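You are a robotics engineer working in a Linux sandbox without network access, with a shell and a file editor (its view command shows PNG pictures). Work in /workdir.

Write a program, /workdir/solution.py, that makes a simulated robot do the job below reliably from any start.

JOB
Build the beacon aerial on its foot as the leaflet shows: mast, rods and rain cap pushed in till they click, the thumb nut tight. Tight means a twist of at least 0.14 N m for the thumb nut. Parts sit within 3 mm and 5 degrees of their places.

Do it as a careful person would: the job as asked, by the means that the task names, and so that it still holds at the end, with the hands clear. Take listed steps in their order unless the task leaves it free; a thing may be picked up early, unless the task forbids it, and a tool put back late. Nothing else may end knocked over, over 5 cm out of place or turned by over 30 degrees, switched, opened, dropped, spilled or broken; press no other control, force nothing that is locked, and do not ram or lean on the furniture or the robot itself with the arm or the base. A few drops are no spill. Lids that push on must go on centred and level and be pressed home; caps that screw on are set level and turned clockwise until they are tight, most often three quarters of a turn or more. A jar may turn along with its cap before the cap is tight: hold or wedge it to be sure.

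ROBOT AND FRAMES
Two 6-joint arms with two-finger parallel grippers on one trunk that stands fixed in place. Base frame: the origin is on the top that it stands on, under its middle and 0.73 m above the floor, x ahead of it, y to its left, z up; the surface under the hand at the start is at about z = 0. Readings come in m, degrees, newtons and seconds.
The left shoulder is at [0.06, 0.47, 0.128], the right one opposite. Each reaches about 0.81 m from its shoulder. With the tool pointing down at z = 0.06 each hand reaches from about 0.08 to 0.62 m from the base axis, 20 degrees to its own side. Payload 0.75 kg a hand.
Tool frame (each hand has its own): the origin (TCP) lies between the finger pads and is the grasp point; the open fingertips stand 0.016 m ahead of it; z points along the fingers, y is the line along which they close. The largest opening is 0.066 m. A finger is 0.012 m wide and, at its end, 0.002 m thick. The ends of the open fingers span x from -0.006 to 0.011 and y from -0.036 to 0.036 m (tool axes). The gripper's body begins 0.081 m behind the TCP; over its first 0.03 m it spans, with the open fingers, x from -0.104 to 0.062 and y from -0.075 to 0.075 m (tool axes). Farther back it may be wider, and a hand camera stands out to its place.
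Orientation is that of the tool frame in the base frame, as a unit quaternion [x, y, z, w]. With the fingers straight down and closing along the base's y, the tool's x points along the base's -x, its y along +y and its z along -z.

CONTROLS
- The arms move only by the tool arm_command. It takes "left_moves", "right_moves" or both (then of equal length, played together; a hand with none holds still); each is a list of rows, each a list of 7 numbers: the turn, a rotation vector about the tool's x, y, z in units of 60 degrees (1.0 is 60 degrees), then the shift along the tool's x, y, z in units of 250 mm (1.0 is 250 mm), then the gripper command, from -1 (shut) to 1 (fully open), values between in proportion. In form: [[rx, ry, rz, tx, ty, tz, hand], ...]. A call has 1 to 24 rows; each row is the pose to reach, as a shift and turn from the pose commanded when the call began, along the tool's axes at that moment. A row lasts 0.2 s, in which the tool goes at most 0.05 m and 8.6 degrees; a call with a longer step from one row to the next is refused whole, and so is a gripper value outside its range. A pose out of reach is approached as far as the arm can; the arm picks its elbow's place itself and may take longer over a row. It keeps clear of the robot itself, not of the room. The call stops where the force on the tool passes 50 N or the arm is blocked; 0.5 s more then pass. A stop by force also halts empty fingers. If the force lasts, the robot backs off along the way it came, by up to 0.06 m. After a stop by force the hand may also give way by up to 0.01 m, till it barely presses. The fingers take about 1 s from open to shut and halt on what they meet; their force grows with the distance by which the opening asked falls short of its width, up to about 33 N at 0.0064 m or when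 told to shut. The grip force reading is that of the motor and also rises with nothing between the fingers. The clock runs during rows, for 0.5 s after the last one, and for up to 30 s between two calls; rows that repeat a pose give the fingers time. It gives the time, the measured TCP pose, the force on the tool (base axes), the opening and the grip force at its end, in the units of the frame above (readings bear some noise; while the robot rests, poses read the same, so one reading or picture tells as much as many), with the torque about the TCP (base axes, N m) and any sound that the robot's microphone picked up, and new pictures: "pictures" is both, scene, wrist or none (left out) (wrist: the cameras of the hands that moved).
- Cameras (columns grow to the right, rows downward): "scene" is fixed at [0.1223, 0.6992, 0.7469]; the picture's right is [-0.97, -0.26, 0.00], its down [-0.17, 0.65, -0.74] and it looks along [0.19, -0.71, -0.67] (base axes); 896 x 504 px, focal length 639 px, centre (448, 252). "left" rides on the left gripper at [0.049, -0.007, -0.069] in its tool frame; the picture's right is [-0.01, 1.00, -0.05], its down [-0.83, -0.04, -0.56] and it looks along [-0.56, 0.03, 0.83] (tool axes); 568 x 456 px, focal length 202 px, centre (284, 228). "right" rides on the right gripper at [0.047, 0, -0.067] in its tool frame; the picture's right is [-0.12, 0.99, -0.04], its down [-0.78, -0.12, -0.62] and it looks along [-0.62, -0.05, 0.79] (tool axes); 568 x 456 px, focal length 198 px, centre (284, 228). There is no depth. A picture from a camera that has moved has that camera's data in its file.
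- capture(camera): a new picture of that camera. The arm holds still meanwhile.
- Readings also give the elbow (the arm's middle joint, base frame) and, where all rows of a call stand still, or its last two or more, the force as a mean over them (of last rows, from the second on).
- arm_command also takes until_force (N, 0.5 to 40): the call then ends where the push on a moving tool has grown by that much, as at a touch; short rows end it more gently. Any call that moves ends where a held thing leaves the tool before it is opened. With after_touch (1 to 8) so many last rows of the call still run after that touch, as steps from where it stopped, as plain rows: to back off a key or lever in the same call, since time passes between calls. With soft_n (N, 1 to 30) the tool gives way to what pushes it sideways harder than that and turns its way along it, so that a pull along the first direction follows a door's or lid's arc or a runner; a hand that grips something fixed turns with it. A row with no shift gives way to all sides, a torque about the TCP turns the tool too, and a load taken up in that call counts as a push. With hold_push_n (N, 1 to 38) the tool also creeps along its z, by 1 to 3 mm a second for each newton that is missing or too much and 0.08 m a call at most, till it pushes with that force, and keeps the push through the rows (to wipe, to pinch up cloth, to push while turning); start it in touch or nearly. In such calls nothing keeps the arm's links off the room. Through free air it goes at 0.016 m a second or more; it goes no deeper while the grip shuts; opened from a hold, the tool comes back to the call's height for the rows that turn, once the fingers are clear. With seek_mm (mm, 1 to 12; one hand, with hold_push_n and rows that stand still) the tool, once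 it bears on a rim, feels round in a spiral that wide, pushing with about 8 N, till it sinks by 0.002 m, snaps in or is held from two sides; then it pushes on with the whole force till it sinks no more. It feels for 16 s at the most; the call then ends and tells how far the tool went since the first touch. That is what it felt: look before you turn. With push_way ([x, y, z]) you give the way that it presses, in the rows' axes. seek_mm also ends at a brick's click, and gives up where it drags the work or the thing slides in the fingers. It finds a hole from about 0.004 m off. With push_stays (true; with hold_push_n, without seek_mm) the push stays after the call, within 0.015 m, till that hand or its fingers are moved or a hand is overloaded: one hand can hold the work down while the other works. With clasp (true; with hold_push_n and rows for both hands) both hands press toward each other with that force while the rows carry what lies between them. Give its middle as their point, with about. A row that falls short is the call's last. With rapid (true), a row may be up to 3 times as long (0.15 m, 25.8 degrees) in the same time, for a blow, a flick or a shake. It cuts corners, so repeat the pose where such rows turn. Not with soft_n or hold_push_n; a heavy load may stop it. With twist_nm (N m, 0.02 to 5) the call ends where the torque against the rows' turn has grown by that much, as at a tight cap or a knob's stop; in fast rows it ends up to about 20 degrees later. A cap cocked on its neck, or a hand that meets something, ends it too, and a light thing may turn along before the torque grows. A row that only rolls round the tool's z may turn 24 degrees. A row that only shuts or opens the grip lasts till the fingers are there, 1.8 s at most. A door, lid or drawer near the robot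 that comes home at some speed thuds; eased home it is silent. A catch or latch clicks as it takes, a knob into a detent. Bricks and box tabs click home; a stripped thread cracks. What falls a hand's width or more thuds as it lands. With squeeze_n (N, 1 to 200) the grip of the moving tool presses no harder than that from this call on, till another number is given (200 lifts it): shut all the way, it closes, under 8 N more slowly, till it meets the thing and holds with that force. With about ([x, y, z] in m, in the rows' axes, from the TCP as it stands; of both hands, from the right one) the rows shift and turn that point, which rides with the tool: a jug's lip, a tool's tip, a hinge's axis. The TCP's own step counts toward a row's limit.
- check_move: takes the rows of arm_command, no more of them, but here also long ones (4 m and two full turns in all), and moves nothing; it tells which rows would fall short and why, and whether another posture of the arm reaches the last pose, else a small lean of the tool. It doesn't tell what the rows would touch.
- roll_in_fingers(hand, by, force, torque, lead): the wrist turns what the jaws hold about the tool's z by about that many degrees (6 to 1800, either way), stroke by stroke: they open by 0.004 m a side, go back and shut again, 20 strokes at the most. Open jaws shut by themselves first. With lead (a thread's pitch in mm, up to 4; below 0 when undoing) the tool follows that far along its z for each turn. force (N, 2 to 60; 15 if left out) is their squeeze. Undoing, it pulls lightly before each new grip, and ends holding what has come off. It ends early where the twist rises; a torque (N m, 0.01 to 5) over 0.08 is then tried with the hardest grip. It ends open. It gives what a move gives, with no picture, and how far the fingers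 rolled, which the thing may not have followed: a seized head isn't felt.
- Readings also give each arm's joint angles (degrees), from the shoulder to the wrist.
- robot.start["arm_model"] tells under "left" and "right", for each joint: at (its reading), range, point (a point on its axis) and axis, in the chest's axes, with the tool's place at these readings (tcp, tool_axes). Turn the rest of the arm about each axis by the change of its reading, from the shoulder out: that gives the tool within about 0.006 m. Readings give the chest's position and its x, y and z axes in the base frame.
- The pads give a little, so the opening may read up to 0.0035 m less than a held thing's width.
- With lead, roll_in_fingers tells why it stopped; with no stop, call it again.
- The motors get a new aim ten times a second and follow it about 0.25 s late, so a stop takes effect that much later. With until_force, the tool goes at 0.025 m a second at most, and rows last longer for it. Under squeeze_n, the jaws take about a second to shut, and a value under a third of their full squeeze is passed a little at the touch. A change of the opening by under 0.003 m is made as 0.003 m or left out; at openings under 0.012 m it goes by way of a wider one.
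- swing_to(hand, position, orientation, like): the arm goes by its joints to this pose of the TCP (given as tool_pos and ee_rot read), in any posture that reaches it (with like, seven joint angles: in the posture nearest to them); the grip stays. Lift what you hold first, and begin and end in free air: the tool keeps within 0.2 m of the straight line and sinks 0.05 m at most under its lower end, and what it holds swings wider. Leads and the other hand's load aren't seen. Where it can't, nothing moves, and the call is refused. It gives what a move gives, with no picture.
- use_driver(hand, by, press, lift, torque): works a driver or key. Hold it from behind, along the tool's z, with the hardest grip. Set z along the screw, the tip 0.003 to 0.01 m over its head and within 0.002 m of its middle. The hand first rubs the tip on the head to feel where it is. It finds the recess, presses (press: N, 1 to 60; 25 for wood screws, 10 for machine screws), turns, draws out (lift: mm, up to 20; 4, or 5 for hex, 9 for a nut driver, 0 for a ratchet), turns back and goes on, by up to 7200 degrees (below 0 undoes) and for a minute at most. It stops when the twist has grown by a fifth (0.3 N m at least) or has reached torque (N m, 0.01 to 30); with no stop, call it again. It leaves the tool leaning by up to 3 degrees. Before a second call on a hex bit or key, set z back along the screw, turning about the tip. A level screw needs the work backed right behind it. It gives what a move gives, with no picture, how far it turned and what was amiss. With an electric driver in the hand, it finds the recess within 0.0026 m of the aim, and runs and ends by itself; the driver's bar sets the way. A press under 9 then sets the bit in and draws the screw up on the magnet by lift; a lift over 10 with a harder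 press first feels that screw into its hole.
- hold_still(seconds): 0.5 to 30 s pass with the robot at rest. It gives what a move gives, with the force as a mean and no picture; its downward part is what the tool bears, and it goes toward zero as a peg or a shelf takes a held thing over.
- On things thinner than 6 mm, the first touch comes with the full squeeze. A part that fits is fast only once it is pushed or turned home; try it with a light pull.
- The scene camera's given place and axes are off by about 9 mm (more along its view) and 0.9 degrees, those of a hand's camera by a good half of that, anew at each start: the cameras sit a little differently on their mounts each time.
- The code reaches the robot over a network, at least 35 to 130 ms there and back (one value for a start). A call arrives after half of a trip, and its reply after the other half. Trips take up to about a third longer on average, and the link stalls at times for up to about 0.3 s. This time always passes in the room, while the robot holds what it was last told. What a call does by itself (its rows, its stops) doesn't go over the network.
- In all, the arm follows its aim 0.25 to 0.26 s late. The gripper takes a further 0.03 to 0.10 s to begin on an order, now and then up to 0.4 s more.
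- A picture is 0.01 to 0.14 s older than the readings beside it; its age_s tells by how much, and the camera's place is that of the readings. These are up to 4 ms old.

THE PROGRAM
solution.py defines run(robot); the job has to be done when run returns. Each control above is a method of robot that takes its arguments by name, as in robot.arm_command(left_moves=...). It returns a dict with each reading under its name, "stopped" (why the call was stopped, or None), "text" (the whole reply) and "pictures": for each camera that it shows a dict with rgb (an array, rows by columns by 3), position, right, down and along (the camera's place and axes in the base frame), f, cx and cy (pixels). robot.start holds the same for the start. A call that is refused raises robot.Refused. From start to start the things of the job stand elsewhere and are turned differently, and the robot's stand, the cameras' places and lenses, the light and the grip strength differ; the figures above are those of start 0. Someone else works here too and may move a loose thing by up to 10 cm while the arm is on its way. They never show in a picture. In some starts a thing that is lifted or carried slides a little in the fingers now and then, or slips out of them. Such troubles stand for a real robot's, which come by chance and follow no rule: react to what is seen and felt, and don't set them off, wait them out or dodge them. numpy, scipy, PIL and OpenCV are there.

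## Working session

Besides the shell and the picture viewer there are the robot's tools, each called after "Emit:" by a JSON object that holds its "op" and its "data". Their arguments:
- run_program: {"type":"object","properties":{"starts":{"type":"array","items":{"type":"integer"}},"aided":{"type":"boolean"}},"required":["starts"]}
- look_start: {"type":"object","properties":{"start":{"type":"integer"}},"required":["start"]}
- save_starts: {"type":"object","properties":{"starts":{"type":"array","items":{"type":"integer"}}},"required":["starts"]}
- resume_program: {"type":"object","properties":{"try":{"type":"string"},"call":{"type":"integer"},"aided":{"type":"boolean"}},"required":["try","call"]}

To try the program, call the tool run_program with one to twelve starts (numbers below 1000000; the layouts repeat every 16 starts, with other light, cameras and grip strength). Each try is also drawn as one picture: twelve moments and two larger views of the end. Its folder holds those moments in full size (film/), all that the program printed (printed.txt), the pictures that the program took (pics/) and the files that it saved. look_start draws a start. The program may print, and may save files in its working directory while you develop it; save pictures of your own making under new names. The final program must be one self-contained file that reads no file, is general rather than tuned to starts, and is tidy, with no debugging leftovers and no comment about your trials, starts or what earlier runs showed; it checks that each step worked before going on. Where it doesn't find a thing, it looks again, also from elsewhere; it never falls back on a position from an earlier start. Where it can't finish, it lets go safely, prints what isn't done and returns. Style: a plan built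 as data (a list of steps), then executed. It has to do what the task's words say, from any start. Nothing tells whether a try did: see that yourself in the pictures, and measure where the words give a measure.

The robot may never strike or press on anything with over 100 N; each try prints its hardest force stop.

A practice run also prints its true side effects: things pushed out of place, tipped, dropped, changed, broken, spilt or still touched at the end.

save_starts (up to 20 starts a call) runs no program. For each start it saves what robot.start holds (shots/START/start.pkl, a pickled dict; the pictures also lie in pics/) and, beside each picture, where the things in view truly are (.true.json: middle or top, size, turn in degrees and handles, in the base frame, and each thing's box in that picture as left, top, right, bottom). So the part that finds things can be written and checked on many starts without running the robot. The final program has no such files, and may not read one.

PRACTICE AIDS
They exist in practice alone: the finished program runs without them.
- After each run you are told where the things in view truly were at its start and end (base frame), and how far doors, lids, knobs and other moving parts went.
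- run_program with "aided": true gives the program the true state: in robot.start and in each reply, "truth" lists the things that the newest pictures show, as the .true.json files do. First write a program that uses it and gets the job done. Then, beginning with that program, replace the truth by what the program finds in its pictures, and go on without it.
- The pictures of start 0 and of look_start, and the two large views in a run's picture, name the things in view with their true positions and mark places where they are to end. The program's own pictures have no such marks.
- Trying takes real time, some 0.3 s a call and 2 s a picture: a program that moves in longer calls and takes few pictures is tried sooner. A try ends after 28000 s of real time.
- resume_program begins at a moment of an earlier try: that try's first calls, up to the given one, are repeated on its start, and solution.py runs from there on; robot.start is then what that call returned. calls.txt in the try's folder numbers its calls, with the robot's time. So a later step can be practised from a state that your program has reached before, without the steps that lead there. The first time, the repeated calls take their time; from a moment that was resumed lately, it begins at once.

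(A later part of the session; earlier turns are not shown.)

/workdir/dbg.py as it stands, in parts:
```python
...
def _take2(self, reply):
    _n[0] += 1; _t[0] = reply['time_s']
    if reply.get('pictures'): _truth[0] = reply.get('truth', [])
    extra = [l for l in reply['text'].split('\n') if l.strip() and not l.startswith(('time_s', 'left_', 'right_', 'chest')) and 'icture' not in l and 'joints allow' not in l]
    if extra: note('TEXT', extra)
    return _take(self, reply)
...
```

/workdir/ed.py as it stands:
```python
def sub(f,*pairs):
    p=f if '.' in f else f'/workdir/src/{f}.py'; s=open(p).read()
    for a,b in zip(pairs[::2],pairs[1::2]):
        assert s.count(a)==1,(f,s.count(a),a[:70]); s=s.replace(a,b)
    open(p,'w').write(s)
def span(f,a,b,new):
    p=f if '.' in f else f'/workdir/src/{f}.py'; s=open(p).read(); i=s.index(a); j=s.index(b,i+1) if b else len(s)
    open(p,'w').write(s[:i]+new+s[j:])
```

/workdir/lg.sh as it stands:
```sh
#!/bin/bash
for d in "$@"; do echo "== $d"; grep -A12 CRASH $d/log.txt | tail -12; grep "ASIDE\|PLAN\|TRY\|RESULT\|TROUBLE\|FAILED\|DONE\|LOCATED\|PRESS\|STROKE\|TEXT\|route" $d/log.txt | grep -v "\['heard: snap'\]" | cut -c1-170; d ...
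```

View /workdir/runs/024_start0/film.png

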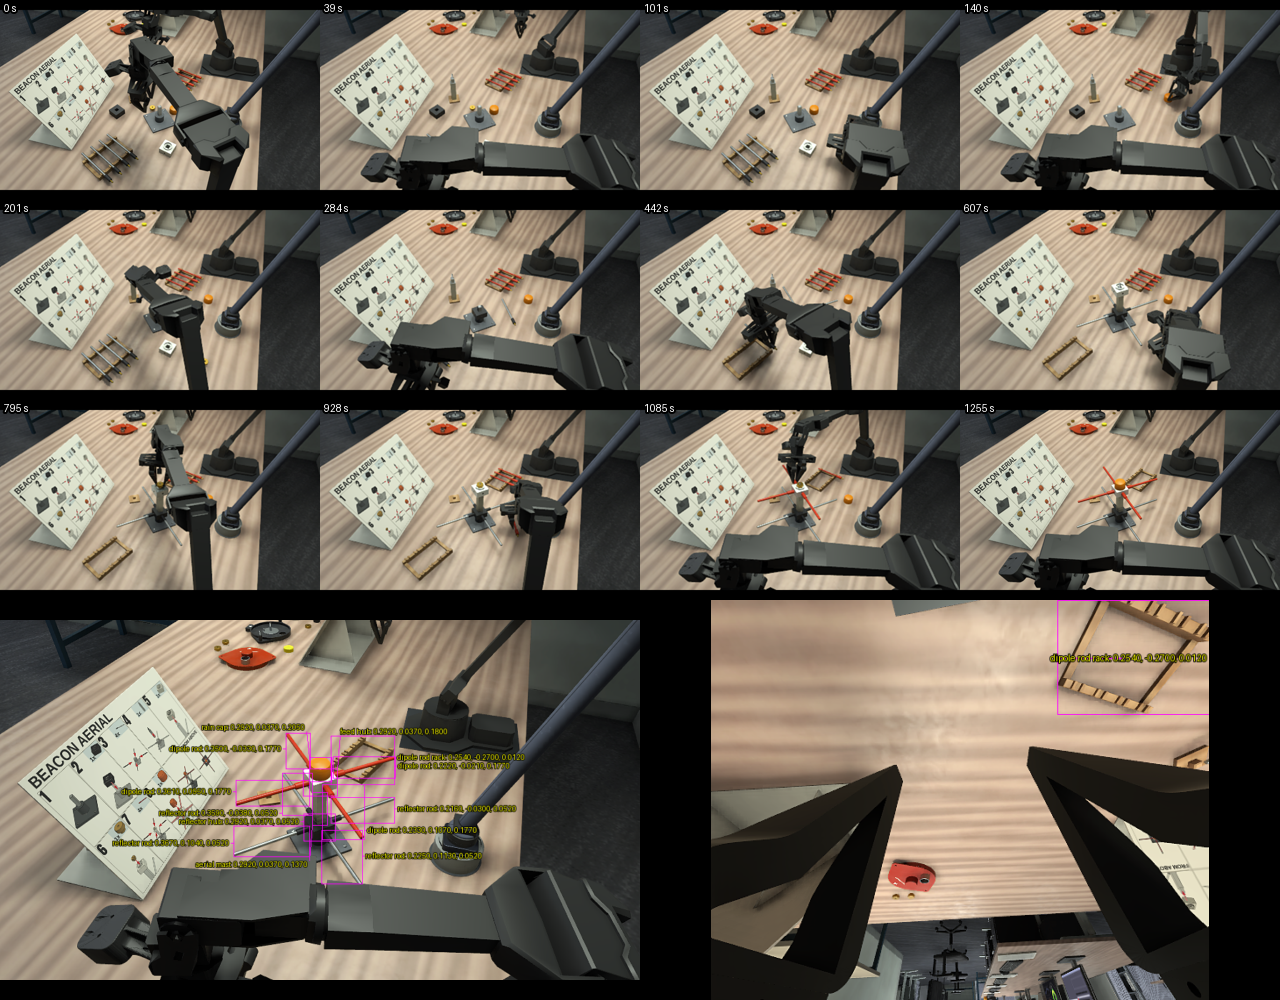

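```bash
cd /workdir && python3 - <<'E'
from ed import *
sub('dbg.py',"'right_', 'chest'))","'right_', 'chest', 'stops so far'))")
E
cp -r src old/src_024; f(){ awk -F'[][ ]' -v a=$2 -v b=$3 '$2>=a && $2<=b' runs/$1/log.txt | grep -v "'stops so far: .'\]" | cut -c1-125; }; f 024_start0 108 124; f 024_start0 522 576; f 024_start4 526 545
```

```text
[109 197s]   track reflector hub ok 0.88/154 [-0.  0.  0.] [ 0.  0. -0.] s 0.987
[109 197s]   track foot ok 0.82/155 [-0.2  0.1  0.2] [-0.1  0.5  0.1] s 0.987
[110 198s] inch gap 53.8 lat [-1.3  0.9 -0. ] F 0.3
[111 199s] inch gap 52.8 lat [-1.2  0.4 -0. ] F 1.5
[112 200s] inch gap 50.2 lat [-0.9  0.6 -0. ] F -0.1
[113 201s] inch gap 46.1 lat [ 0.1 -0.1  0. ] F -1.2
[114 202s] push gap 43.5 lat [-0.6 -0.2  0. ] rot [ 0.   0.1 -0.4] F 1.8 of 0 [ 2.3 -1.7 -1.8]
[115 203s] push gap 41.4 lat [-0.6  0.2 -0. ] rot [ 0.2  0.3 -0.5] F 1.3 of 0 [ 2.8 -2.9 -1.3]
[116 204s] push gap 40.7 lat [-0.6  0.1 -0. ] rot [ 0.3  0.3 -0.4] F 2.3 of 0 [ 3.1 -3.7 -2.3]
[117 205s] push gap 39.5 lat [-0.5 -0.3  0. ] rot [ 0.4  0.4 -0.1] F 1.5 of 3 [ 2.7 -2.9 -1.5]
[118 206s] push gap 36.8 lat [-0.4 -0.2  0. ] rot [ 0.5  0.2 -0.1] F 4.5 of 6 [ 3.4 -2.7 -4.5]
[119 207s] push gap 34.5 lat [-0.3 -0.5  0. ] rot [ 0.2  0.1 -0.2] F 3.3 of 5 [ 4.3 -2.7 -3.3]
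[120 208s] push gap 34.5 lat [-0.3 -0.5  0. ] rot [ 0.2  0.1 -0.2] F 3.5 of 4 [ 4.2 -3.6 -3.5]
[121 209s] TRY reflector hub (0, 0) gap 34.5 False
[124 212s]   track reflector hub ok 0.89/155 [-0.  0. -0.] [0. 0. 0.] s 0.987
[124 212s]   track foot ok 0.81/152 [-0.1 -0.1  0.2] [-0.   0.5  0. ] s 0.987
[522 824s] stroke roll 136 w 24.1 [ 1.3 -2.2  8.6] 0 [(-36.0, 0.191)]
[526 834s]   track feed hub ok 0.78/198 [-0.   0.4 -0.3] [-0.3  0.1  0.9] s 0.987
[530 840s] TEXT ['stopped in row 3 (left hand): the torque grew by the amount asked; the commanded pose is now the measured o
[532 842s] wring 0.04 0.09 roll -120.9
[534 843s] wring 0.13 0.13 roll -120.3
[536 845s] wring 0.27 0.18 roll -119.9
[538 846s] wring 0.32 0.31 roll -119.1
[538 846s] stroke roll -119 w 24.1 [-0.3 -0.8  0.2] 0.31511135768950693 [(56.0, 0.19)]
[542 851s]   track thumb nut ok 0.93/43 [ 0.5  0.1 -5.6] [-0.3  2.1  0. ] s 0.987
[542 851s]   track feed hub ok 0.78/156 [-0.4 -0.1  0.9] [-0.2  0.   1.1] s 0.987
[542 851s] RESULT thumb nut [ 0.5 -0.1 -1.4] [-0.3  1.8  0. ]
[542 851s] CHECKPOINT 8
[542 851s] PLAN dipole rod 1 right -1.6 [134.6  51.7   7.1]
[545 867s]   track dipole rod 1 ok 0.94/101 [0.5 0.9 0.1] [0.1 0.  0. ] s 0.987
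[547 869s]   track dipole rod 1 ok 0.93/127 [-0.3  0.  -0.2] [-0.  0. -0.] s 0.987
[549 872s]   track dipole rod 1 ok 0.95/167 [-0.2  0.   0.1] [ 0.1 -0.1 -0. ] s 0.987
[551 874s] grip dipole rod 1 11.5 of 12.6
[553 877s]   track dipole rod 1 ok 0.93/142 [0.5 0.3 0. ] [ 0.2 -0.1  0. ] s 0.987
[555 882s]   track dipole rod 1 ok 0.89/139 [ 0.3 -0.  -0.1] [-0.  -1.4 -0. ] s 0.987
[556 884s] inch gap 8.1 lat [-1.1  0.3  0. ] F 4.4
[557 885s] inch gap 7.3 lat [-0.9 -0.   0. ] F 5.5
[558 886s] inch gap 7.2 lat [-0.9 -1.1  0. ] F 6.8
[559 887s] inch gap 7.2 lat [-0.9 -1.1  0. ] F 9.9
[560 888s] inch gap 7.2 lat [-0.9 -1.1  0. ] F 11.1
[561 889s] inch gap 7.2 lat [-0.9 -1.1  0. ] F 11.0
[562 890s] inch gap 7.2 lat [-0.8 -1.1  0. ] F 13.4
[563 892s] inch gap 7.2 lat [-0.8 -1.1  0. ] F 16.8
[564 893s] inch gap 7.2 lat [-0.8 -1.1  0. ] F 17.7
[565 894s] inch gap 7.2 lat [-0.8 -1.1  0. ] F 17.8
[566 895s] push gap 7.1 lat [-0.8 -1.   0. ] rot [-0.1  0.  -0.1] F 1.4 of 0 [-0.7  1.2 -1.4]
[569 899s] PLAN dipole rod 1 left -0.5 None
[574 913s]   track dipole rod 1 NO 0.25/25 [ 0.8 -7.1 -0.4] [ 5.1  2.9 -0. ] s 0.987
[528 824s] inch gap 9.1 lat [-2.6  0.4  0. ] F 18.5
[529 825s] inch gap 9.1 lat [-2.6  0.1  0. ] F 21.8
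[530 826s] inch gap 8.9 lat [-2.4 -0.   0. ] F 22.5
[531 827s] inch gap 8.9 lat [-2.3 -0.2  0. ] F 21.2
[532 828s] inch gap 8.9 lat [-2.2 -0.3  0. ] F 23.3
[533 830s] inch gap 8.8 lat [-2.1 -0.5  0. ] F 25.6
[534 831s] inch gap 9.3 lat [-2.3 -0.5  0. ] F 27.7
[535 832s] inch gap 4.4 lat [-1.9 -0.7  0. ] F 21.1
[536 833s] inch gap 2.3 lat [-1.9 -0.6  0. ] F 15.8
[537 834s] push gap 2.2 lat [-1.8 -0.6  0. ] rot [-0.3  0.1 -0.2] F 4.7 of 0 [ 2.3  5.9 -4.7]
[540 840s] PLAN dipole rod 2 left -1.7 None
[545 855s]   track dipole rod 2 NO 0.17/13 [-1.6  0.3 -3.5] [ 0.2 -0.4  0. ] s 0.965
```

```bash
cd /workdir && wc -l src/*.py && cat src/rig.py
```

```text
  112 src/arm.py
  124 src/belief.py
  293 src/build.py
  141 src/fit.py
   48 src/geo.py
  194 src/grasps.py
  142 src/handle.py
   70 src/parts.py
   46 src/paths.py
  157 src/rig.py
   58 src/room.py
  113 src/shape.py
  141 src/view.py
 1639 total


class Trouble(Exception):
    """A step cannot go on as planned."""


class Rig:
    """Moves the hands to true poses and looks through their cameras."""

    def __init__(self, robot):
        self.robot, self.clicked = robot, False
        self.arms = [Arm(side, robot.start) for side in ("left", "right")]
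        self.belief = Belief(self.arms)
        self.room = Room(self.belief, self.arms)
        for arm in self.arms:
            picture, prior = Picture(robot.start["pictures"][arm.side]), carried(spread(4, 0.33), arm.mount)
            arm.mount = inverse(fit(picture, Fingers(arm.width), inverse(arm.mount), prior).frame)

    def take(self, reply):
        for arm in self.arms:
            arm.take(reply)
        self.clicked |= bool(re.search("heard:.*(snap|click)", reply["text"]))
        return reply

    def play(self, arm, poses, may_stop=(), **options):
        """Commands the poses, one to a row. A stop is trouble unless one of the words in may_stop tells of it."""
        for first in range(0, len(poses), 20):
            batch = poses[first:first + 20]
            steps = [twist(inverse(arm.commanded) @ each) for each in batch]
            rows = [np.r_[step[3:] / rad(60), step[:3] / 0.25, 2 * arm.opening / OPEN - 1].tolist() for step in steps]
            reply = self.take(self.robot.arm_command(**{f"{arm.side}_moves": rows}, **options))
            if reply["stopped"]:
                arm.order(arm.read)
                if any(word in reply["stopped"] for word in may_stop):
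                    break
                raise Trouble(f"the {arm.side} arm stopped: {reply['stopped']}")
            for each in batch:
                arm.order(each)
        return reply

    def look(self, arm):
        reply = self.play(arm, [arm.commanded], pictures="wrist")
        self.belief.moved(arm)
        return View(self.belief, arm, reply["pictures"][arm.side])

    def set_fingers(self, arm, opening):
        rows = 2 + int(abs(arm.width - opening) / 0.012)
        arm.opening = opening
        self.play(arm, [arm.commanded] * rows)

    def follow(self, arm, poses, lead, **options):
        """Takes the tool through true poses, with the joints' commands that far ahead of their readings."""
        commands = [arm.commanded]
        for each in poses:
            commands += straight(commands[-1], arm.forward(self.belief.angles(arm, each) + lead), 1.03)
        return self.play(arm, commands[1:] + commands[-1:], **options)

    def cross(self, arm, goal):
        """Takes the hand through free air to about that pose."""
        poses, spare = route(self.room, arm, self.belief.tool(arm), goal)
        note("route", arm.side, len(poses), "spare %.0f" % (spare * 1e3)) if spare < 0 else 0  # dev
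        if spare < -0.02:
            raise Trouble(f"the {arm.side} hand has no clear way")
        arm.commanded = arm.forward(arm.solve(arm.read) + 0.7 * arm.lead + 0.3 * (arm.wound - arm.SAG))
        self.follow(arm, poses, -arm.SAG)

    def park(self, arm):
        if norm((arm.read - parking(arm))[:3, 3]) > 0.05:
            self.cross(arm, parking(arm))

    def travel(self, arm, goal):
        """Crosses over with the other hand out of the way."""
        self.park(next(other for other in self.arms if other is not arm))
        self.cross(arm, goal)

    def miss(self, arm, goal):
        """Shift and turn, in the base's axes, that the readings still have to make."""
        wanted = arm.forward(self.belief.angles(arm, goal))
        return np.r_[(wanted - arm.read)[:3, 3], turn_vector(wanted @ inverse(arm.read))]

    def steer(self, arm, goal):
        """One straight move to a pose near by, which first winds up each joint against its friction."""
        before = arm.solve(arm.read)
        wanted = self.belief.angles(arm, goal) - before
        wanted *= np.abs(wanted) > rad(0.05)
        winding = (np.sign(wanted) * arm.friction - arm.wound) * (wanted != 0) * 0.85
        start = arm.solve(arm.commanded) + winding
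        poses = straight(arm.forward(start), arm.forward(start + wanted), 0.3)
        self.play(arm, poses + poses[-1:] * 2)
        short = np.clip((wanted - arm.solve(arm.read) + before) * np.sign(wanted), -0.005, 0.005)
        arm.friction = np.clip(arm.friction + 0.08 * short * (np.abs(winding) > arm.friction), rad(0.03), rad(1))

    def glide(self, arm, goal, within=0.003, tries=3):
        """Goes straight to a pose near by, and makes up for what the soft joints leave over."""
        for _ in range(tries):
            self.steer(arm, goal)
            left = self.miss(arm, goal)
            if norm(left[:3]) < within and norm(left[3:]) < 15 * within:
                break

    def inch(self, arm, tool, depth):
        """Comes up to tool(depth) in short steps along the line of poses tool(gap). Returns the gap and the lead."""
        way, leads = unit((tool(0) - tool(1))[:3, 3]), [arm.lead]
        while True:
            miss = self.miss(arm, tool(0))[:3]
            gap = miss @ way
            note("inch gap %.1f" % (gap * 1e3), "lat", (miss - gap * way) * 1e3, "F %.1f" % (-arm.force @ way))  # dev
            if gap < depth + 0.0012 or len(leads) > 9:
                return gap, np.mean(leads[-2:], 0)
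            self.steer(arm, pose(-0.35 * (miss - gap * way)) @ tool(max(gap - 0.002, depth)))
            leads.append(arm.lead)

    def bear(self, arm, angles, force):
        """Bears on something from that posture. More force than the arm keeps up without stalling is given briefly."""
        rates = arm.rates(angles)[:3]
        strain = rates.T @ (force @ arm.read[:3, :3]) / arm.STIFFNESS
        share = STALL_LAG / max(norm(rates @ strain), STALL_LAG)
        peak, steady = arm.forward(angles + strain), arm.forward(angles + share * strain)
        poses = straight(arm.commanded, steady, 0.3)
        if share < 1:
            poses += straight(steady, peak) + [peak] + straight(peak, steady)
        return self.play(arm, poses + [steady], may_stop=["blocked"])["stopped"]

    def push(self, arm, tool, depth, most):
        """Pushes along the line of poses tool(gap), hard only once past depth, till a click or a stop. Returns the gap."""
        way = unit((tool(0) - tool(1))[:3, 3])
        (gap, lead), force, self.clicked = self.inch(arm, tool, depth), 0, False
        free = arm.force  # dev
        for _ in range(50):
            entered = gap < depth - 0.003
            stride = 0.004 if entered and gap > 0.006 else 0.002
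            if self.bear(arm, self.belief.angles(arm, tool(gap - stride)) + lead, force * way):
                lead = -arm.SAG
            gap, before = self.miss(arm, tool(0))[:3] @ way, gap
            m = self.miss(arm, tool(0)); note("push gap %.1f" % (gap * 1e3), "lat", (m[:3] - gap * way) * 1e3, "rot", np.degrees(m[3:]), "F %.1f of %.0f" % ((free - arm.force) @ way, force), free - arm.force)  # dev
            force = force + 3 if before - gap < 0.3 * stride else max(force - 1, 0)
            if self.clicked or gap < -0.006 or force > (most if gap < depth - 0.003 else min(most, 10)):
                break
        self.bear(arm, arm.solve(arm.read) + lead - arm.wound, 0 * way)
        return gap

    def track(self, view, name, slack=1, leaps=()):
        """Fits a thing near where it is believed to be, else up to each of leaps (mm) farther, and learns from that."""
        belief, arm = self.belief, view.arm
        others = [other for other in belief.things if other != name and (not is_rod(other) or other == arm.holds)]
        blockers = [(belief.shape(other), belief.in_view(arm, other)[0]) for other in others]
        best = None
        for leap in (0, *leaps):
            prior = belief.doubt(arm, name) + spread(slack + leap, slack + 1.5 * leap)
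            found = fit(view.picture, belief.shape(name), belief.in_view(arm, name)[0], prior, blockers)
            if not best or found.share > max(best.share + 0.08, 0.6):
                best = found
                belief.loosen(name, spread(leap, 1.5 * leap))
            if best.share > 0.75:
                break
        _last[0] = belief.shape(name), belief.in_view(arm, name)[0], best, blockers  # dev
        return best.share > 0.45 and best.count >= 15 and belief.learn(arm, name, best, 60)
```

```bash
cd /workdir && cat src/handle.py
```

```text
SURVEY = ((0.38, 0.22, 0), (0.33, 0.04, 0), (0.18, 0.1, -10), (0.15, 0.25, -75), (0.2, 0.36, 0))
SLIDES = (3, 8)


class Handler(Rig):
    """Finds, takes and puts down loose things."""

    def __init__(self, robot):
        super().__init__(robot)
        self.hold = None

    def survey(self):
        views = []
        for arm, (x, y, heading) in product(self.arms, SURVEY):
            self.travel(arm, pose((x, y * arm.sign, 0.24), turn(Z * rad(heading) * arm.sign) @ DOWN))
            views.append(self.look(arm))
        return views

    def lookouts(self, place):
        """Hands and poses from which to look for something: first over that place, then all over the table."""
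        spots = [(arm, place[0] - 0.03, place[1] + aside, 0) for arm in self.arms for aside in (-0.06, 0.06)
                 if arm.sign * place[1] >= 0]
        spots += sorted(((arm, x, y * arm.sign, heading * arm.sign) for arm, (x, y, heading) in product(self.arms, SURVEY)),
                        key=lambda spot: -spot[0].sign * place[1])
        for arm, x, y, heading in spots:
            tools = [arm.raised(pose((max(x, 0.15), y, 0), turn(Z * rad(heading)) @ DOWN), z) for z in (0.2, 0.24, 0.28)]
            gaps = self.room.clearance(arm, tools, OPEN)[0]
            if gaps.max() > 0.015:
                yield arm, tools[np.argmax(gaps > 0.015)]

    def locate(self, name, near):
        """Looks for a thing that has not been seen, or is not where it was thought to be."""
        belief, views = self.belief, []
        taken = [belief[other] for other in belief.things if other != name and kind_of(other) == kind_of(name)]
        for arm, tool in self.lookouts(near):
            arm.opening = OPEN
            self.travel(arm, tool)
            views.append(self.look(arm))
            for group in find(kind_of(name), views[-3:], taken) if len(views) > 1 else ():
                note("LOCATED", name, group[0].place[:3, 3] * 1e3, support(group), "was", near * 1e3)  # dev
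                return belief.adopt(name, group)
        raise Trouble(f"the {name} is nowhere to be seen")

    def approach(self, name, hold, shifts, place, leaps=()):
        """Brings the open fingers round a thing at place(), looking on the way. Tells whether the thing is there."""
        arm = hold.arm

        def tool(shift):
            return pose(shift) @ place() @ hold.spin @ hold.grasp.tool

        arm.opening = OPEN
        self.travel(arm, tool(shifts[-1]))
        for shift, within, tries, slack in ((shifts[1], 0.003, 3, 3), (shifts[0], 0.002, 3, 1), (0 * Z, 0.001, 6, 1)):
            if not self.track(self.look(arm), name, slack, leaps):
                return False
            arm.opening = hold.grasp.opening
            self.glide(arm, tool(shift), within, tries)
        return True

    def pick(self, name, hold):
        """Takes a thing up. Tells whether it lay where it was thought to."""
        arm, belief, shifts = hold.arm, self.belief, lying_berth(name, None).shifts
        if not self.approach(name, hold, shifts, lambda: belief[name]):
            return False
        self.set_fingers(arm, 0)
        note("grip", name, "%.1f of %.1f" % (arm.width * 1e3, hold.grasp.width * 1e3))  # dev
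        if not hold.grasp.fits(arm.width):
            self.set_fingers(arm, hold.grasp.opening)
            return False
        arm.holds, self.hold = name, hold
        belief.put(name, inverse(belief.tool(arm)) @ belief[name] @ hold.spin, spread(2, 3))
        lifted = pose(shifts[-1] + 0.005 * Z) @ belief.tool(arm)
        self.steer(arm, lifted)
        self.sight_load(self.look(arm))
        return True

    def sight_load(self, view):
        """Sees how the thing lies in the fingers now."""
        arm = view.arm
        if not (self.hold.grasp.fits(arm.width) and self.track(view, arm.holds, leaps=SLIDES)):
            raise Trouble(f"the {arm.holds} is not in the fingers as it was taken")

    def let_go(self, rise):
        arm = self.hold.arm
        self.belief.put(arm.holds, self.belief.tool(arm) @ self.belief[arm.holds], spread(1.5, 2))
        arm.holds = None
        self.withdraw(self.hold, rise)

    def withdraw(self, hold, rise):
        self.set_fingers(hold.arm, hold.grasp.opening)
        self.steer(hold.arm, pose(rise * Z) @ self.belief.tool(hold.arm))

    def put_down(self, hold, spot):
        arm, name, belief = hold.arm, hold.arm.holds, self.belief
        rise = lying_berth(name, spot).shifts[-1][2]

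        def tool(gap):
            return pose(gap * Z) @ spot @ hold.spin @ inverse(belief[name])

        self.travel(arm, tool(0.04))
        belief.loosen(name, spread(1, 1))
        self.track(self.look(arm), name, leaps=SLIDES)
        self.glide(arm, tool(0.007), 0.002)
        self.push(arm, tool, 0.003, 2)
        self.let_go(rise)
        if not is_rod(name):
            belief.stand(name, belief[name], 0, 2)

    def relay(self, name, carry):
        """Takes a thing to the carry's spot, or only up if it has none. Tells whether the thing was found."""
        note("PLAN", name, carry.take.arm.side, "%.1f" % carry.merit, None if carry.spot is None else carry.spot[:3, 3] * 1e3)  # dev
        if not self.pick(name, carry.take):
            self.locate(name, self.belief[name][:3, 3])
            return False
        if carry.spot is not None:
            self.put_down(carry.give, carry.spot)
        return True

    def fetch(self, name, berth):
        """Takes a thing up so that it can be brought to a berth, and returns the hold that it will have there."""
        choosy = True
        for _ in range(6):
            carry = plan_carry(self.room, name, berth, choosy)
            if not carry:
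                self.locate(name, self.belief[name][:3, 3])
            elif self.relay(name, carry):
                if carry.spot is None:
                    return carry.give
                choosy = False
        raise Trouble(f"the {name} could not be taken up")

    def put_away(self):
        """Puts what is held on the nearest free spot."""
        arm, name = self.hold.arm, self.hold.arm.holds
        grasp = Grasp(inverse(self.belief[name]), self.hold.grasp.width, 0)
        for spot in free_spots(self.room, name, arm.read[:3, 3], AERIAL_ROOM):
            hold = best_hold(self.room, arm, name, grasp, lying_berth(name, spot))
            if hold:
                return self.put_down(hold, spot)
        raise Trouble(f"there is no room to put the {name} down")
```

```bash
cd /workdir && cat src/build.py
```

```text
@dataclass
class Step:
    """A part, the part that takes it, its seat on that, and how it is made fast. Lengths are in mm.

    The two meet at depth before the seat. The part rests short of the seat till it is made fast.
    """

    part: str
    base: str
    seat: np.ndarray
    depth: float
    short: float
    finish: str

    def berth(self, belief):
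        place = belief[self.base] @ pose(self.seat[:3, 3] * belief.mm, self.seat[:3, :3])
        if is_rod(self.part):
            return Berth(place, [0.022 * place[:3, 2], 0.025 * place[:3, 2] + 0.04 * Z])
        return Berth(place, [(max(self.depth, 20) + 18) * belief.mm * Z])


def rod_steps(kind, hub, sides):
    return [Step(f"{kind} {number}", hub, spun(rad(side)) @ pose(13.3 * X + 12.2 * Z) @ LYING, 12, 2, "click")
            for number, side in enumerate(sides, 1)]


PLAN = [
    Step("reflector hub", "foot", pose(40 * Z), 48, 0, "rest"),
    *rod_steps("reflector rod", "reflector hub", (270, 180, 0, 90)),
    Step("mast", "foot", pose(65.5 * Z), 22.5, 2, "click"),
    Step("feed hub", "mast", pose(100.3 * Z), 45, 0, "rest"),
    Step("thumb nut", "feed hub", pose(26 * Z), 19, 5.5, "screw"),
    *rod_steps("dipole rod", "feed hub", (0, 90, 270, 180)),
    Step("rain cap", "feed hub", pose(26 * Z), 8, 2, "click"),
]
# Where to aim, in mm beside the seat's axis, when a part does not go in at once.
AIMS = ((0, 0), (0, 0), (1.5, 0), (-1.5, 0), (0, 1.5), (0, -1.5), (3, 0), (-3, 0))
PITCH = 0.001
TIGHT_TWIST, AIMED_TWIST = 0.18, 0.23


class Builder(Handler):
    """Carries out the plan."""

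    def take_stock(self):
        views, belief = self.survey(), self.belief
        sightings = [each for view in views for each in view.sightings("foot") if each.fit.share > 0.68]
        if sightings:
            belief.adopt("foot", sorted(sightings, key=lambda each: -each.fit.share))
        else:
            self.locate("foot", MIDDLE)
        for kind in sorted({kind_of(step.part) for step in PLAN}, key=lambda kind: (is_rod(kind), kind)):
            names = [step.part for step in PLAN if kind_of(step.part) == kind]
            for name, group in zip(names, find(kind, views)):
                belief.adopt(name, group)
        self.room.add_leaflet(find_leaflet(views))
        for step in PLAN:
            if step.part not in belief.things:
                alike = [belief[name][:3, 3] for name in belief.things if kind_of(name) == kind_of(step.part)]
                self.locate(step.part, np.mean(alike or [MIDDLE], 0))
            self.room.add_holder(step.part)

    def in_the_way(self):
        """The loose parts that the growing aerial would run into or shut in."""
        later, names, rods = deepcopy(self.room), [], []
        for step in PLAN:
            name, belief, berth = step.part, later.belief, step.berth(later.belief)
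            if norm((belief[name] - belief["foot"])[:3, 3]) < AERIAL_ROOM:
                now, then = (holds(room, name, lying_berth(name, belief[name])) for room in (self.room, later))
                gap = distances(rods, apply(belief[name], belief.shape(name).edges(X, 0.005)[0])).min()
                if gap < 0.012 or now and (not then or then[0].merit < now[0].merit - 0.5):
                    names.append(name)
            if is_rod(name):
                rods += [(belief.shape(name), pose(shift) @ berth.place) for shift in (0 * Z, *berth.shifts)]
            belief.put(name, berth.place, spread(1, 1))
        return names

    def set_aside(self, name):
        later = deepcopy(self.belief)
        for step in PLAN:
            berth = step.berth(later)
            if step.part == name:
                break
            later.put(step.part, berth.place, spread(1, 1))
        carry = plan_aside(self.room, name, berth)
        if carry and not self.relay(name, carry):
            raise Trouble(f"the {name} has been moved")

    def offset(self, step):
        """The part's pose in the frame of its seat."""
        place = self.belief[step.part]
        for arm in self.arms:
            place = self.belief.tool(arm) @ place if arm.holds == step.part else place
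        return inverse(step.berth(self.belief).place) @ place

    def is_within(self, step, gap):
        """Whether the part is in line with its seat and no more than gap (mm) short of it."""
        offset = self.offset(step)
        return norm(offset[:2, 3]) < 0.005 and -0.009 < offset[2, 3] < gap * self.belief.mm and offset[2, 2] > 0.98

    def sight_joint(self, step, arm, slack):
        """Looks at the part and at what takes it. Tells whether the part is seen."""
        belief, view = self.belief, self.look(arm)
        belief.loosen(step.part, spread(slack, slack))
        if step.base != "foot":
            belief.loosen(step.base, spread(0.2 * slack, np.multiply([0.3, 0.3, 2], slack)))
        seen = self.sight_load(view) is None if arm.holds else self.track(view, step.part, leaps=SLIDES)
        self.track(view, step.base)
        return seen

    def insert(self, step, hold):
        """Lines the held part up with its seat, pushes it in and lets go of it."""
        belief, arm, depth = self.belief, hold.arm, step.depth * self.belief.mm

        def tool(gap, aim=(0, 0)):
            return step.berth(belief).place @ pose((aim[0] / 1000, aim[1] / 1000, gap)) @ hold.spin @ inverse(belief[step.part])

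        self.travel(arm, pose(step.berth(belief).shifts[-1]) @ tool(0))
        for gap, slack in ((0.016, 1), (0.01, 0.3)):
            self.sight_joint(step, arm, slack)
            self.glide(arm, tool(depth + gap), 0.002)
        for aim in AIMS:
            self.sight_joint(step, arm, 0.3)
            self.glide(arm, tool(depth + 0.007, aim), 0.002)
            gap = self.push(arm, partial(tool, aim=aim), depth, 30 if step.finish == "click" else 6)
            note("TRY", step.part, aim, "gap %.1f" % (gap * 1e3), self.clicked)  # dev
            if self.clicked or gap < (step.short + 2.5) * belief.mm:
                self.sight_joint(step, arm, 1); report(self, "SEATED", step)  # dev
                self.let_go(0.06)
                return self.sight_seated(step, arm)
            self.glide(arm, tool(depth + 0.01), 0.002)
            self.sight_joint(step, arm, 1)
        raise Trouble(f"the {step.part} does not go in")

    def sight_seated(self, step, arm):
        """Looks for the part at its seat, and elsewhere if it has not stayed there."""
        place = step.berth(self.belief).place
        self.belief.put(step.part, place @ pose(step.short * self.belief.mm / 2 * Z), spread([1, 1, 2], 2))
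        if not self.sight_joint(step, arm, 1):
            self.steer(arm, pose(0.03 * Z) @ self.belief.tool(arm) @ spun(rad(15)))
            if not self.sight_joint(step, arm, 1):
                self.locate(step.part, place[:3, 3])
        report(self, "RESULT", step)  # dev

    def come_to(self, step, hold, gap):
        """Brings the open fingers to a hold on a part that is that far short of its seat."""
        shifts = lying_berth(step.part, None).shifts
        if not self.approach(step.base, hold, shifts, lambda: step.berth(self.belief).place @ pose(gap * Z)):
            raise Trouble(f"the {step.base} is not to be seen")

    def press_home(self, step):
        """Pushes on a shoulder of a part that is in but not home, with the arm that gives way least."""
        belief, gap = self.belief, (step.short + 3) * self.belief.mm
        berth = lying_berth(step.part, step.berth(belief).place @ pose(gap * Z))

        def merit(hold):
            return hold.merit - 500 * hold.arm.give(berth.place @ hold.spin @ hold.grasp.tool, berth.place[:3, 2])

        hold = max(holds(self.room, step.part, berth, bearings(step.part, belief.mm)), key=merit, default=None)
        if not hold:
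            raise Trouble(f"no hand gets at the {step.part}")
        note("PRESS", step.part, hold.arm.side)  # dev
        self.come_to(step, hold, gap)
        self.set_fingers(hold.arm, 0)
        self.push(hold.arm, lambda gap: step.berth(belief).place @ pose(gap * Z) @ hold.spin @ hold.grasp.tool, 1, 33)
        self.withdraw(hold, 0.06)
        self.sight_seated(step, hold.arm)

    def tighten(self, step):
        """Runs the nut down stroke by stroke. Tells whether it has taken the twist of a tight one."""
        belief = self.belief
        hold, first, last = plan_stroke(self.room, step.part, step.berth(belief))
        arm = hold.arm
        note("STROKE", arm.side, first, last, hold.merit)  # dev

        def tool(degrees, sink=0):
            return pose(-sink * Z) @ step.berth(belief).place @ hold.spin @ spun(-rad(degrees)) @ hold.grasp.tool

        def grip(start, end):
            self.follow(arm, [tool(angle) for angle in sweep_angles(start, end)], arm.lead)
            self.track(self.look(arm), step.base)
            self.glide(arm, tool(end), 0.0012, 4)
            self.set_fingers(arm, 0)
            if not hold.grasp.fits(arm.width):
                self.withdraw(hold, 0.06)
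                self.sight_seated(step, arm)
                raise Trouble(f"the fingers missed the {step.part}")

        self.come_to(step, hold, 0)
        at, twist_nm = 0, 0
        for _ in range(int(1.6 * 360 * step.short * belief.mm / PITCH / (last - first)) + 2):
            grip(at, first)
            lead = arm.lead
            stroke = [tool(angle, 0.0005 + PITCH * (angle - first) / 360) for angle in sweep_angles(first, last)]
            if self.follow(arm, stroke, lead, may_stop=["torque"], twist_nm=0.13)["stopped"]:
                twist_nm = self.wring(arm, step.berth(belief).place)
            note("stroke", "roll %.0f" % np.degrees(arm.angles[5]), "w %.1f" % (arm.width * 1e3), arm.force, twist_nm, truth_of("thumb nut"))  # dev
            self.set_fingers(arm, hold.grasp.opening)
            at = min(range(first, last + 30), key=lambda angle: norm(belief.angles(arm, tool(angle)) - arm.angles))
            if twist_nm > TIGHT_TWIST:
                break
        self.withdraw(hold, 0.03)
        self.sight_seated(step, arm)
        return twist_nm > TIGHT_TWIST

    def wring(self, arm, axis):
        """Turns the gripped nut on in small steps till it takes the twist aimed at. Returns the most that it took."""
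        about, most = inverse(self.belief.tool(arm)) @ axis, 0
        for _ in range(25):
            twists = []
            for degrees in (1.2, 0):
                self.play(arm, [arm.commanded @ about @ spun(-rad(degrees)) @ inverse(about)])
                twists.append(-arm.torque @ arm.read[:3, 2])
            most = max(most, np.mean(twists))
            note("wring %.2f %.2f" % tuple(twists), "roll %.1f" % np.degrees(arm.angles[5]))  # dev
            if most > AIMED_TWIST:
                break
        return most

    def mount(self, step):
        """Does what is left of a step, and checks it."""
        if not self.is_within(step, step.depth - 3):
            self.insert(step, self.fetch(step.part, step.berth(self.belief)))
        if not self.is_within(step, step.depth - 3):
            raise Trouble(f"the {step.part} has not stayed in")
        if step.finish == "screw":
            checkpoint(self, 100)  # dev
            fast = self.tighten(step)
        else:
            if not (self.clicked if step.finish == "click" else self.is_within(step, 2.5)):
                self.press_home(step)
            fast = self.clicked or step.finish == "rest"
        if not (fast and self.is_within(step, 3)):
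            raise Trouble(f"the {step.part} is not home")

    def free_hands(self):
        """After trouble: notes what has been lost, and puts down what is still held."""
        for arm in self.arms:
            name = arm.holds
            if not name:
                self.set_fingers(arm, min(max(arm.opening, arm.width + 0.019), OPEN))
                continue
            self.set_fingers(arm, 0)
            step = next(step for step in PLAN if step.part == name)
            if arm.width < 0.004:
                self.let_go(0.02)
                self.locate(name, self.belief[name][:3, 3])
            elif self.is_within(step, step.depth - 3):
                self.let_go(0.06)
            else:
                self.put_away()

    def persist(self, action, subject):
        """Tries an action till it goes through without trouble. Tells whether it did."""
        for attempt in range(6):
            try:
                if attempt:
                    self.free_hands()
                action(subject)
                return True
            except Trouble as trouble:
                print(f"Trouble: {trouble}.")
                note("TROUBLE", trouble); checkpoint(self, 200 + _n[0])  # dev
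        return False

    def build(self, done):
        """Goes through the plan, and adds each step that has worked to done."""
        self.take_stock()
        for name in self.in_the_way():
            self.persist(self.set_aside, name)
        for step in PLAN:
            self.clicked = False
            if not self.persist(self.mount, step):
                break
            done.append(step)

    def stand_back(self):
        self.persist(lambda arms: self.free_hands(), self.arms)
        for arm in self.arms:
            self.persist(self.park, arm)


def run(robot):
    builder, done = Builder(robot), []
    try:
        builder.build(done)
    except Trouble as trouble:
        print(f"Trouble: {trouble}.")
    builder.stand_back()
    left = [step.part for step in PLAN[len(done):]]
    print(f"Not done: {', '.join(left)}." if left else "The aerial is built.")
```

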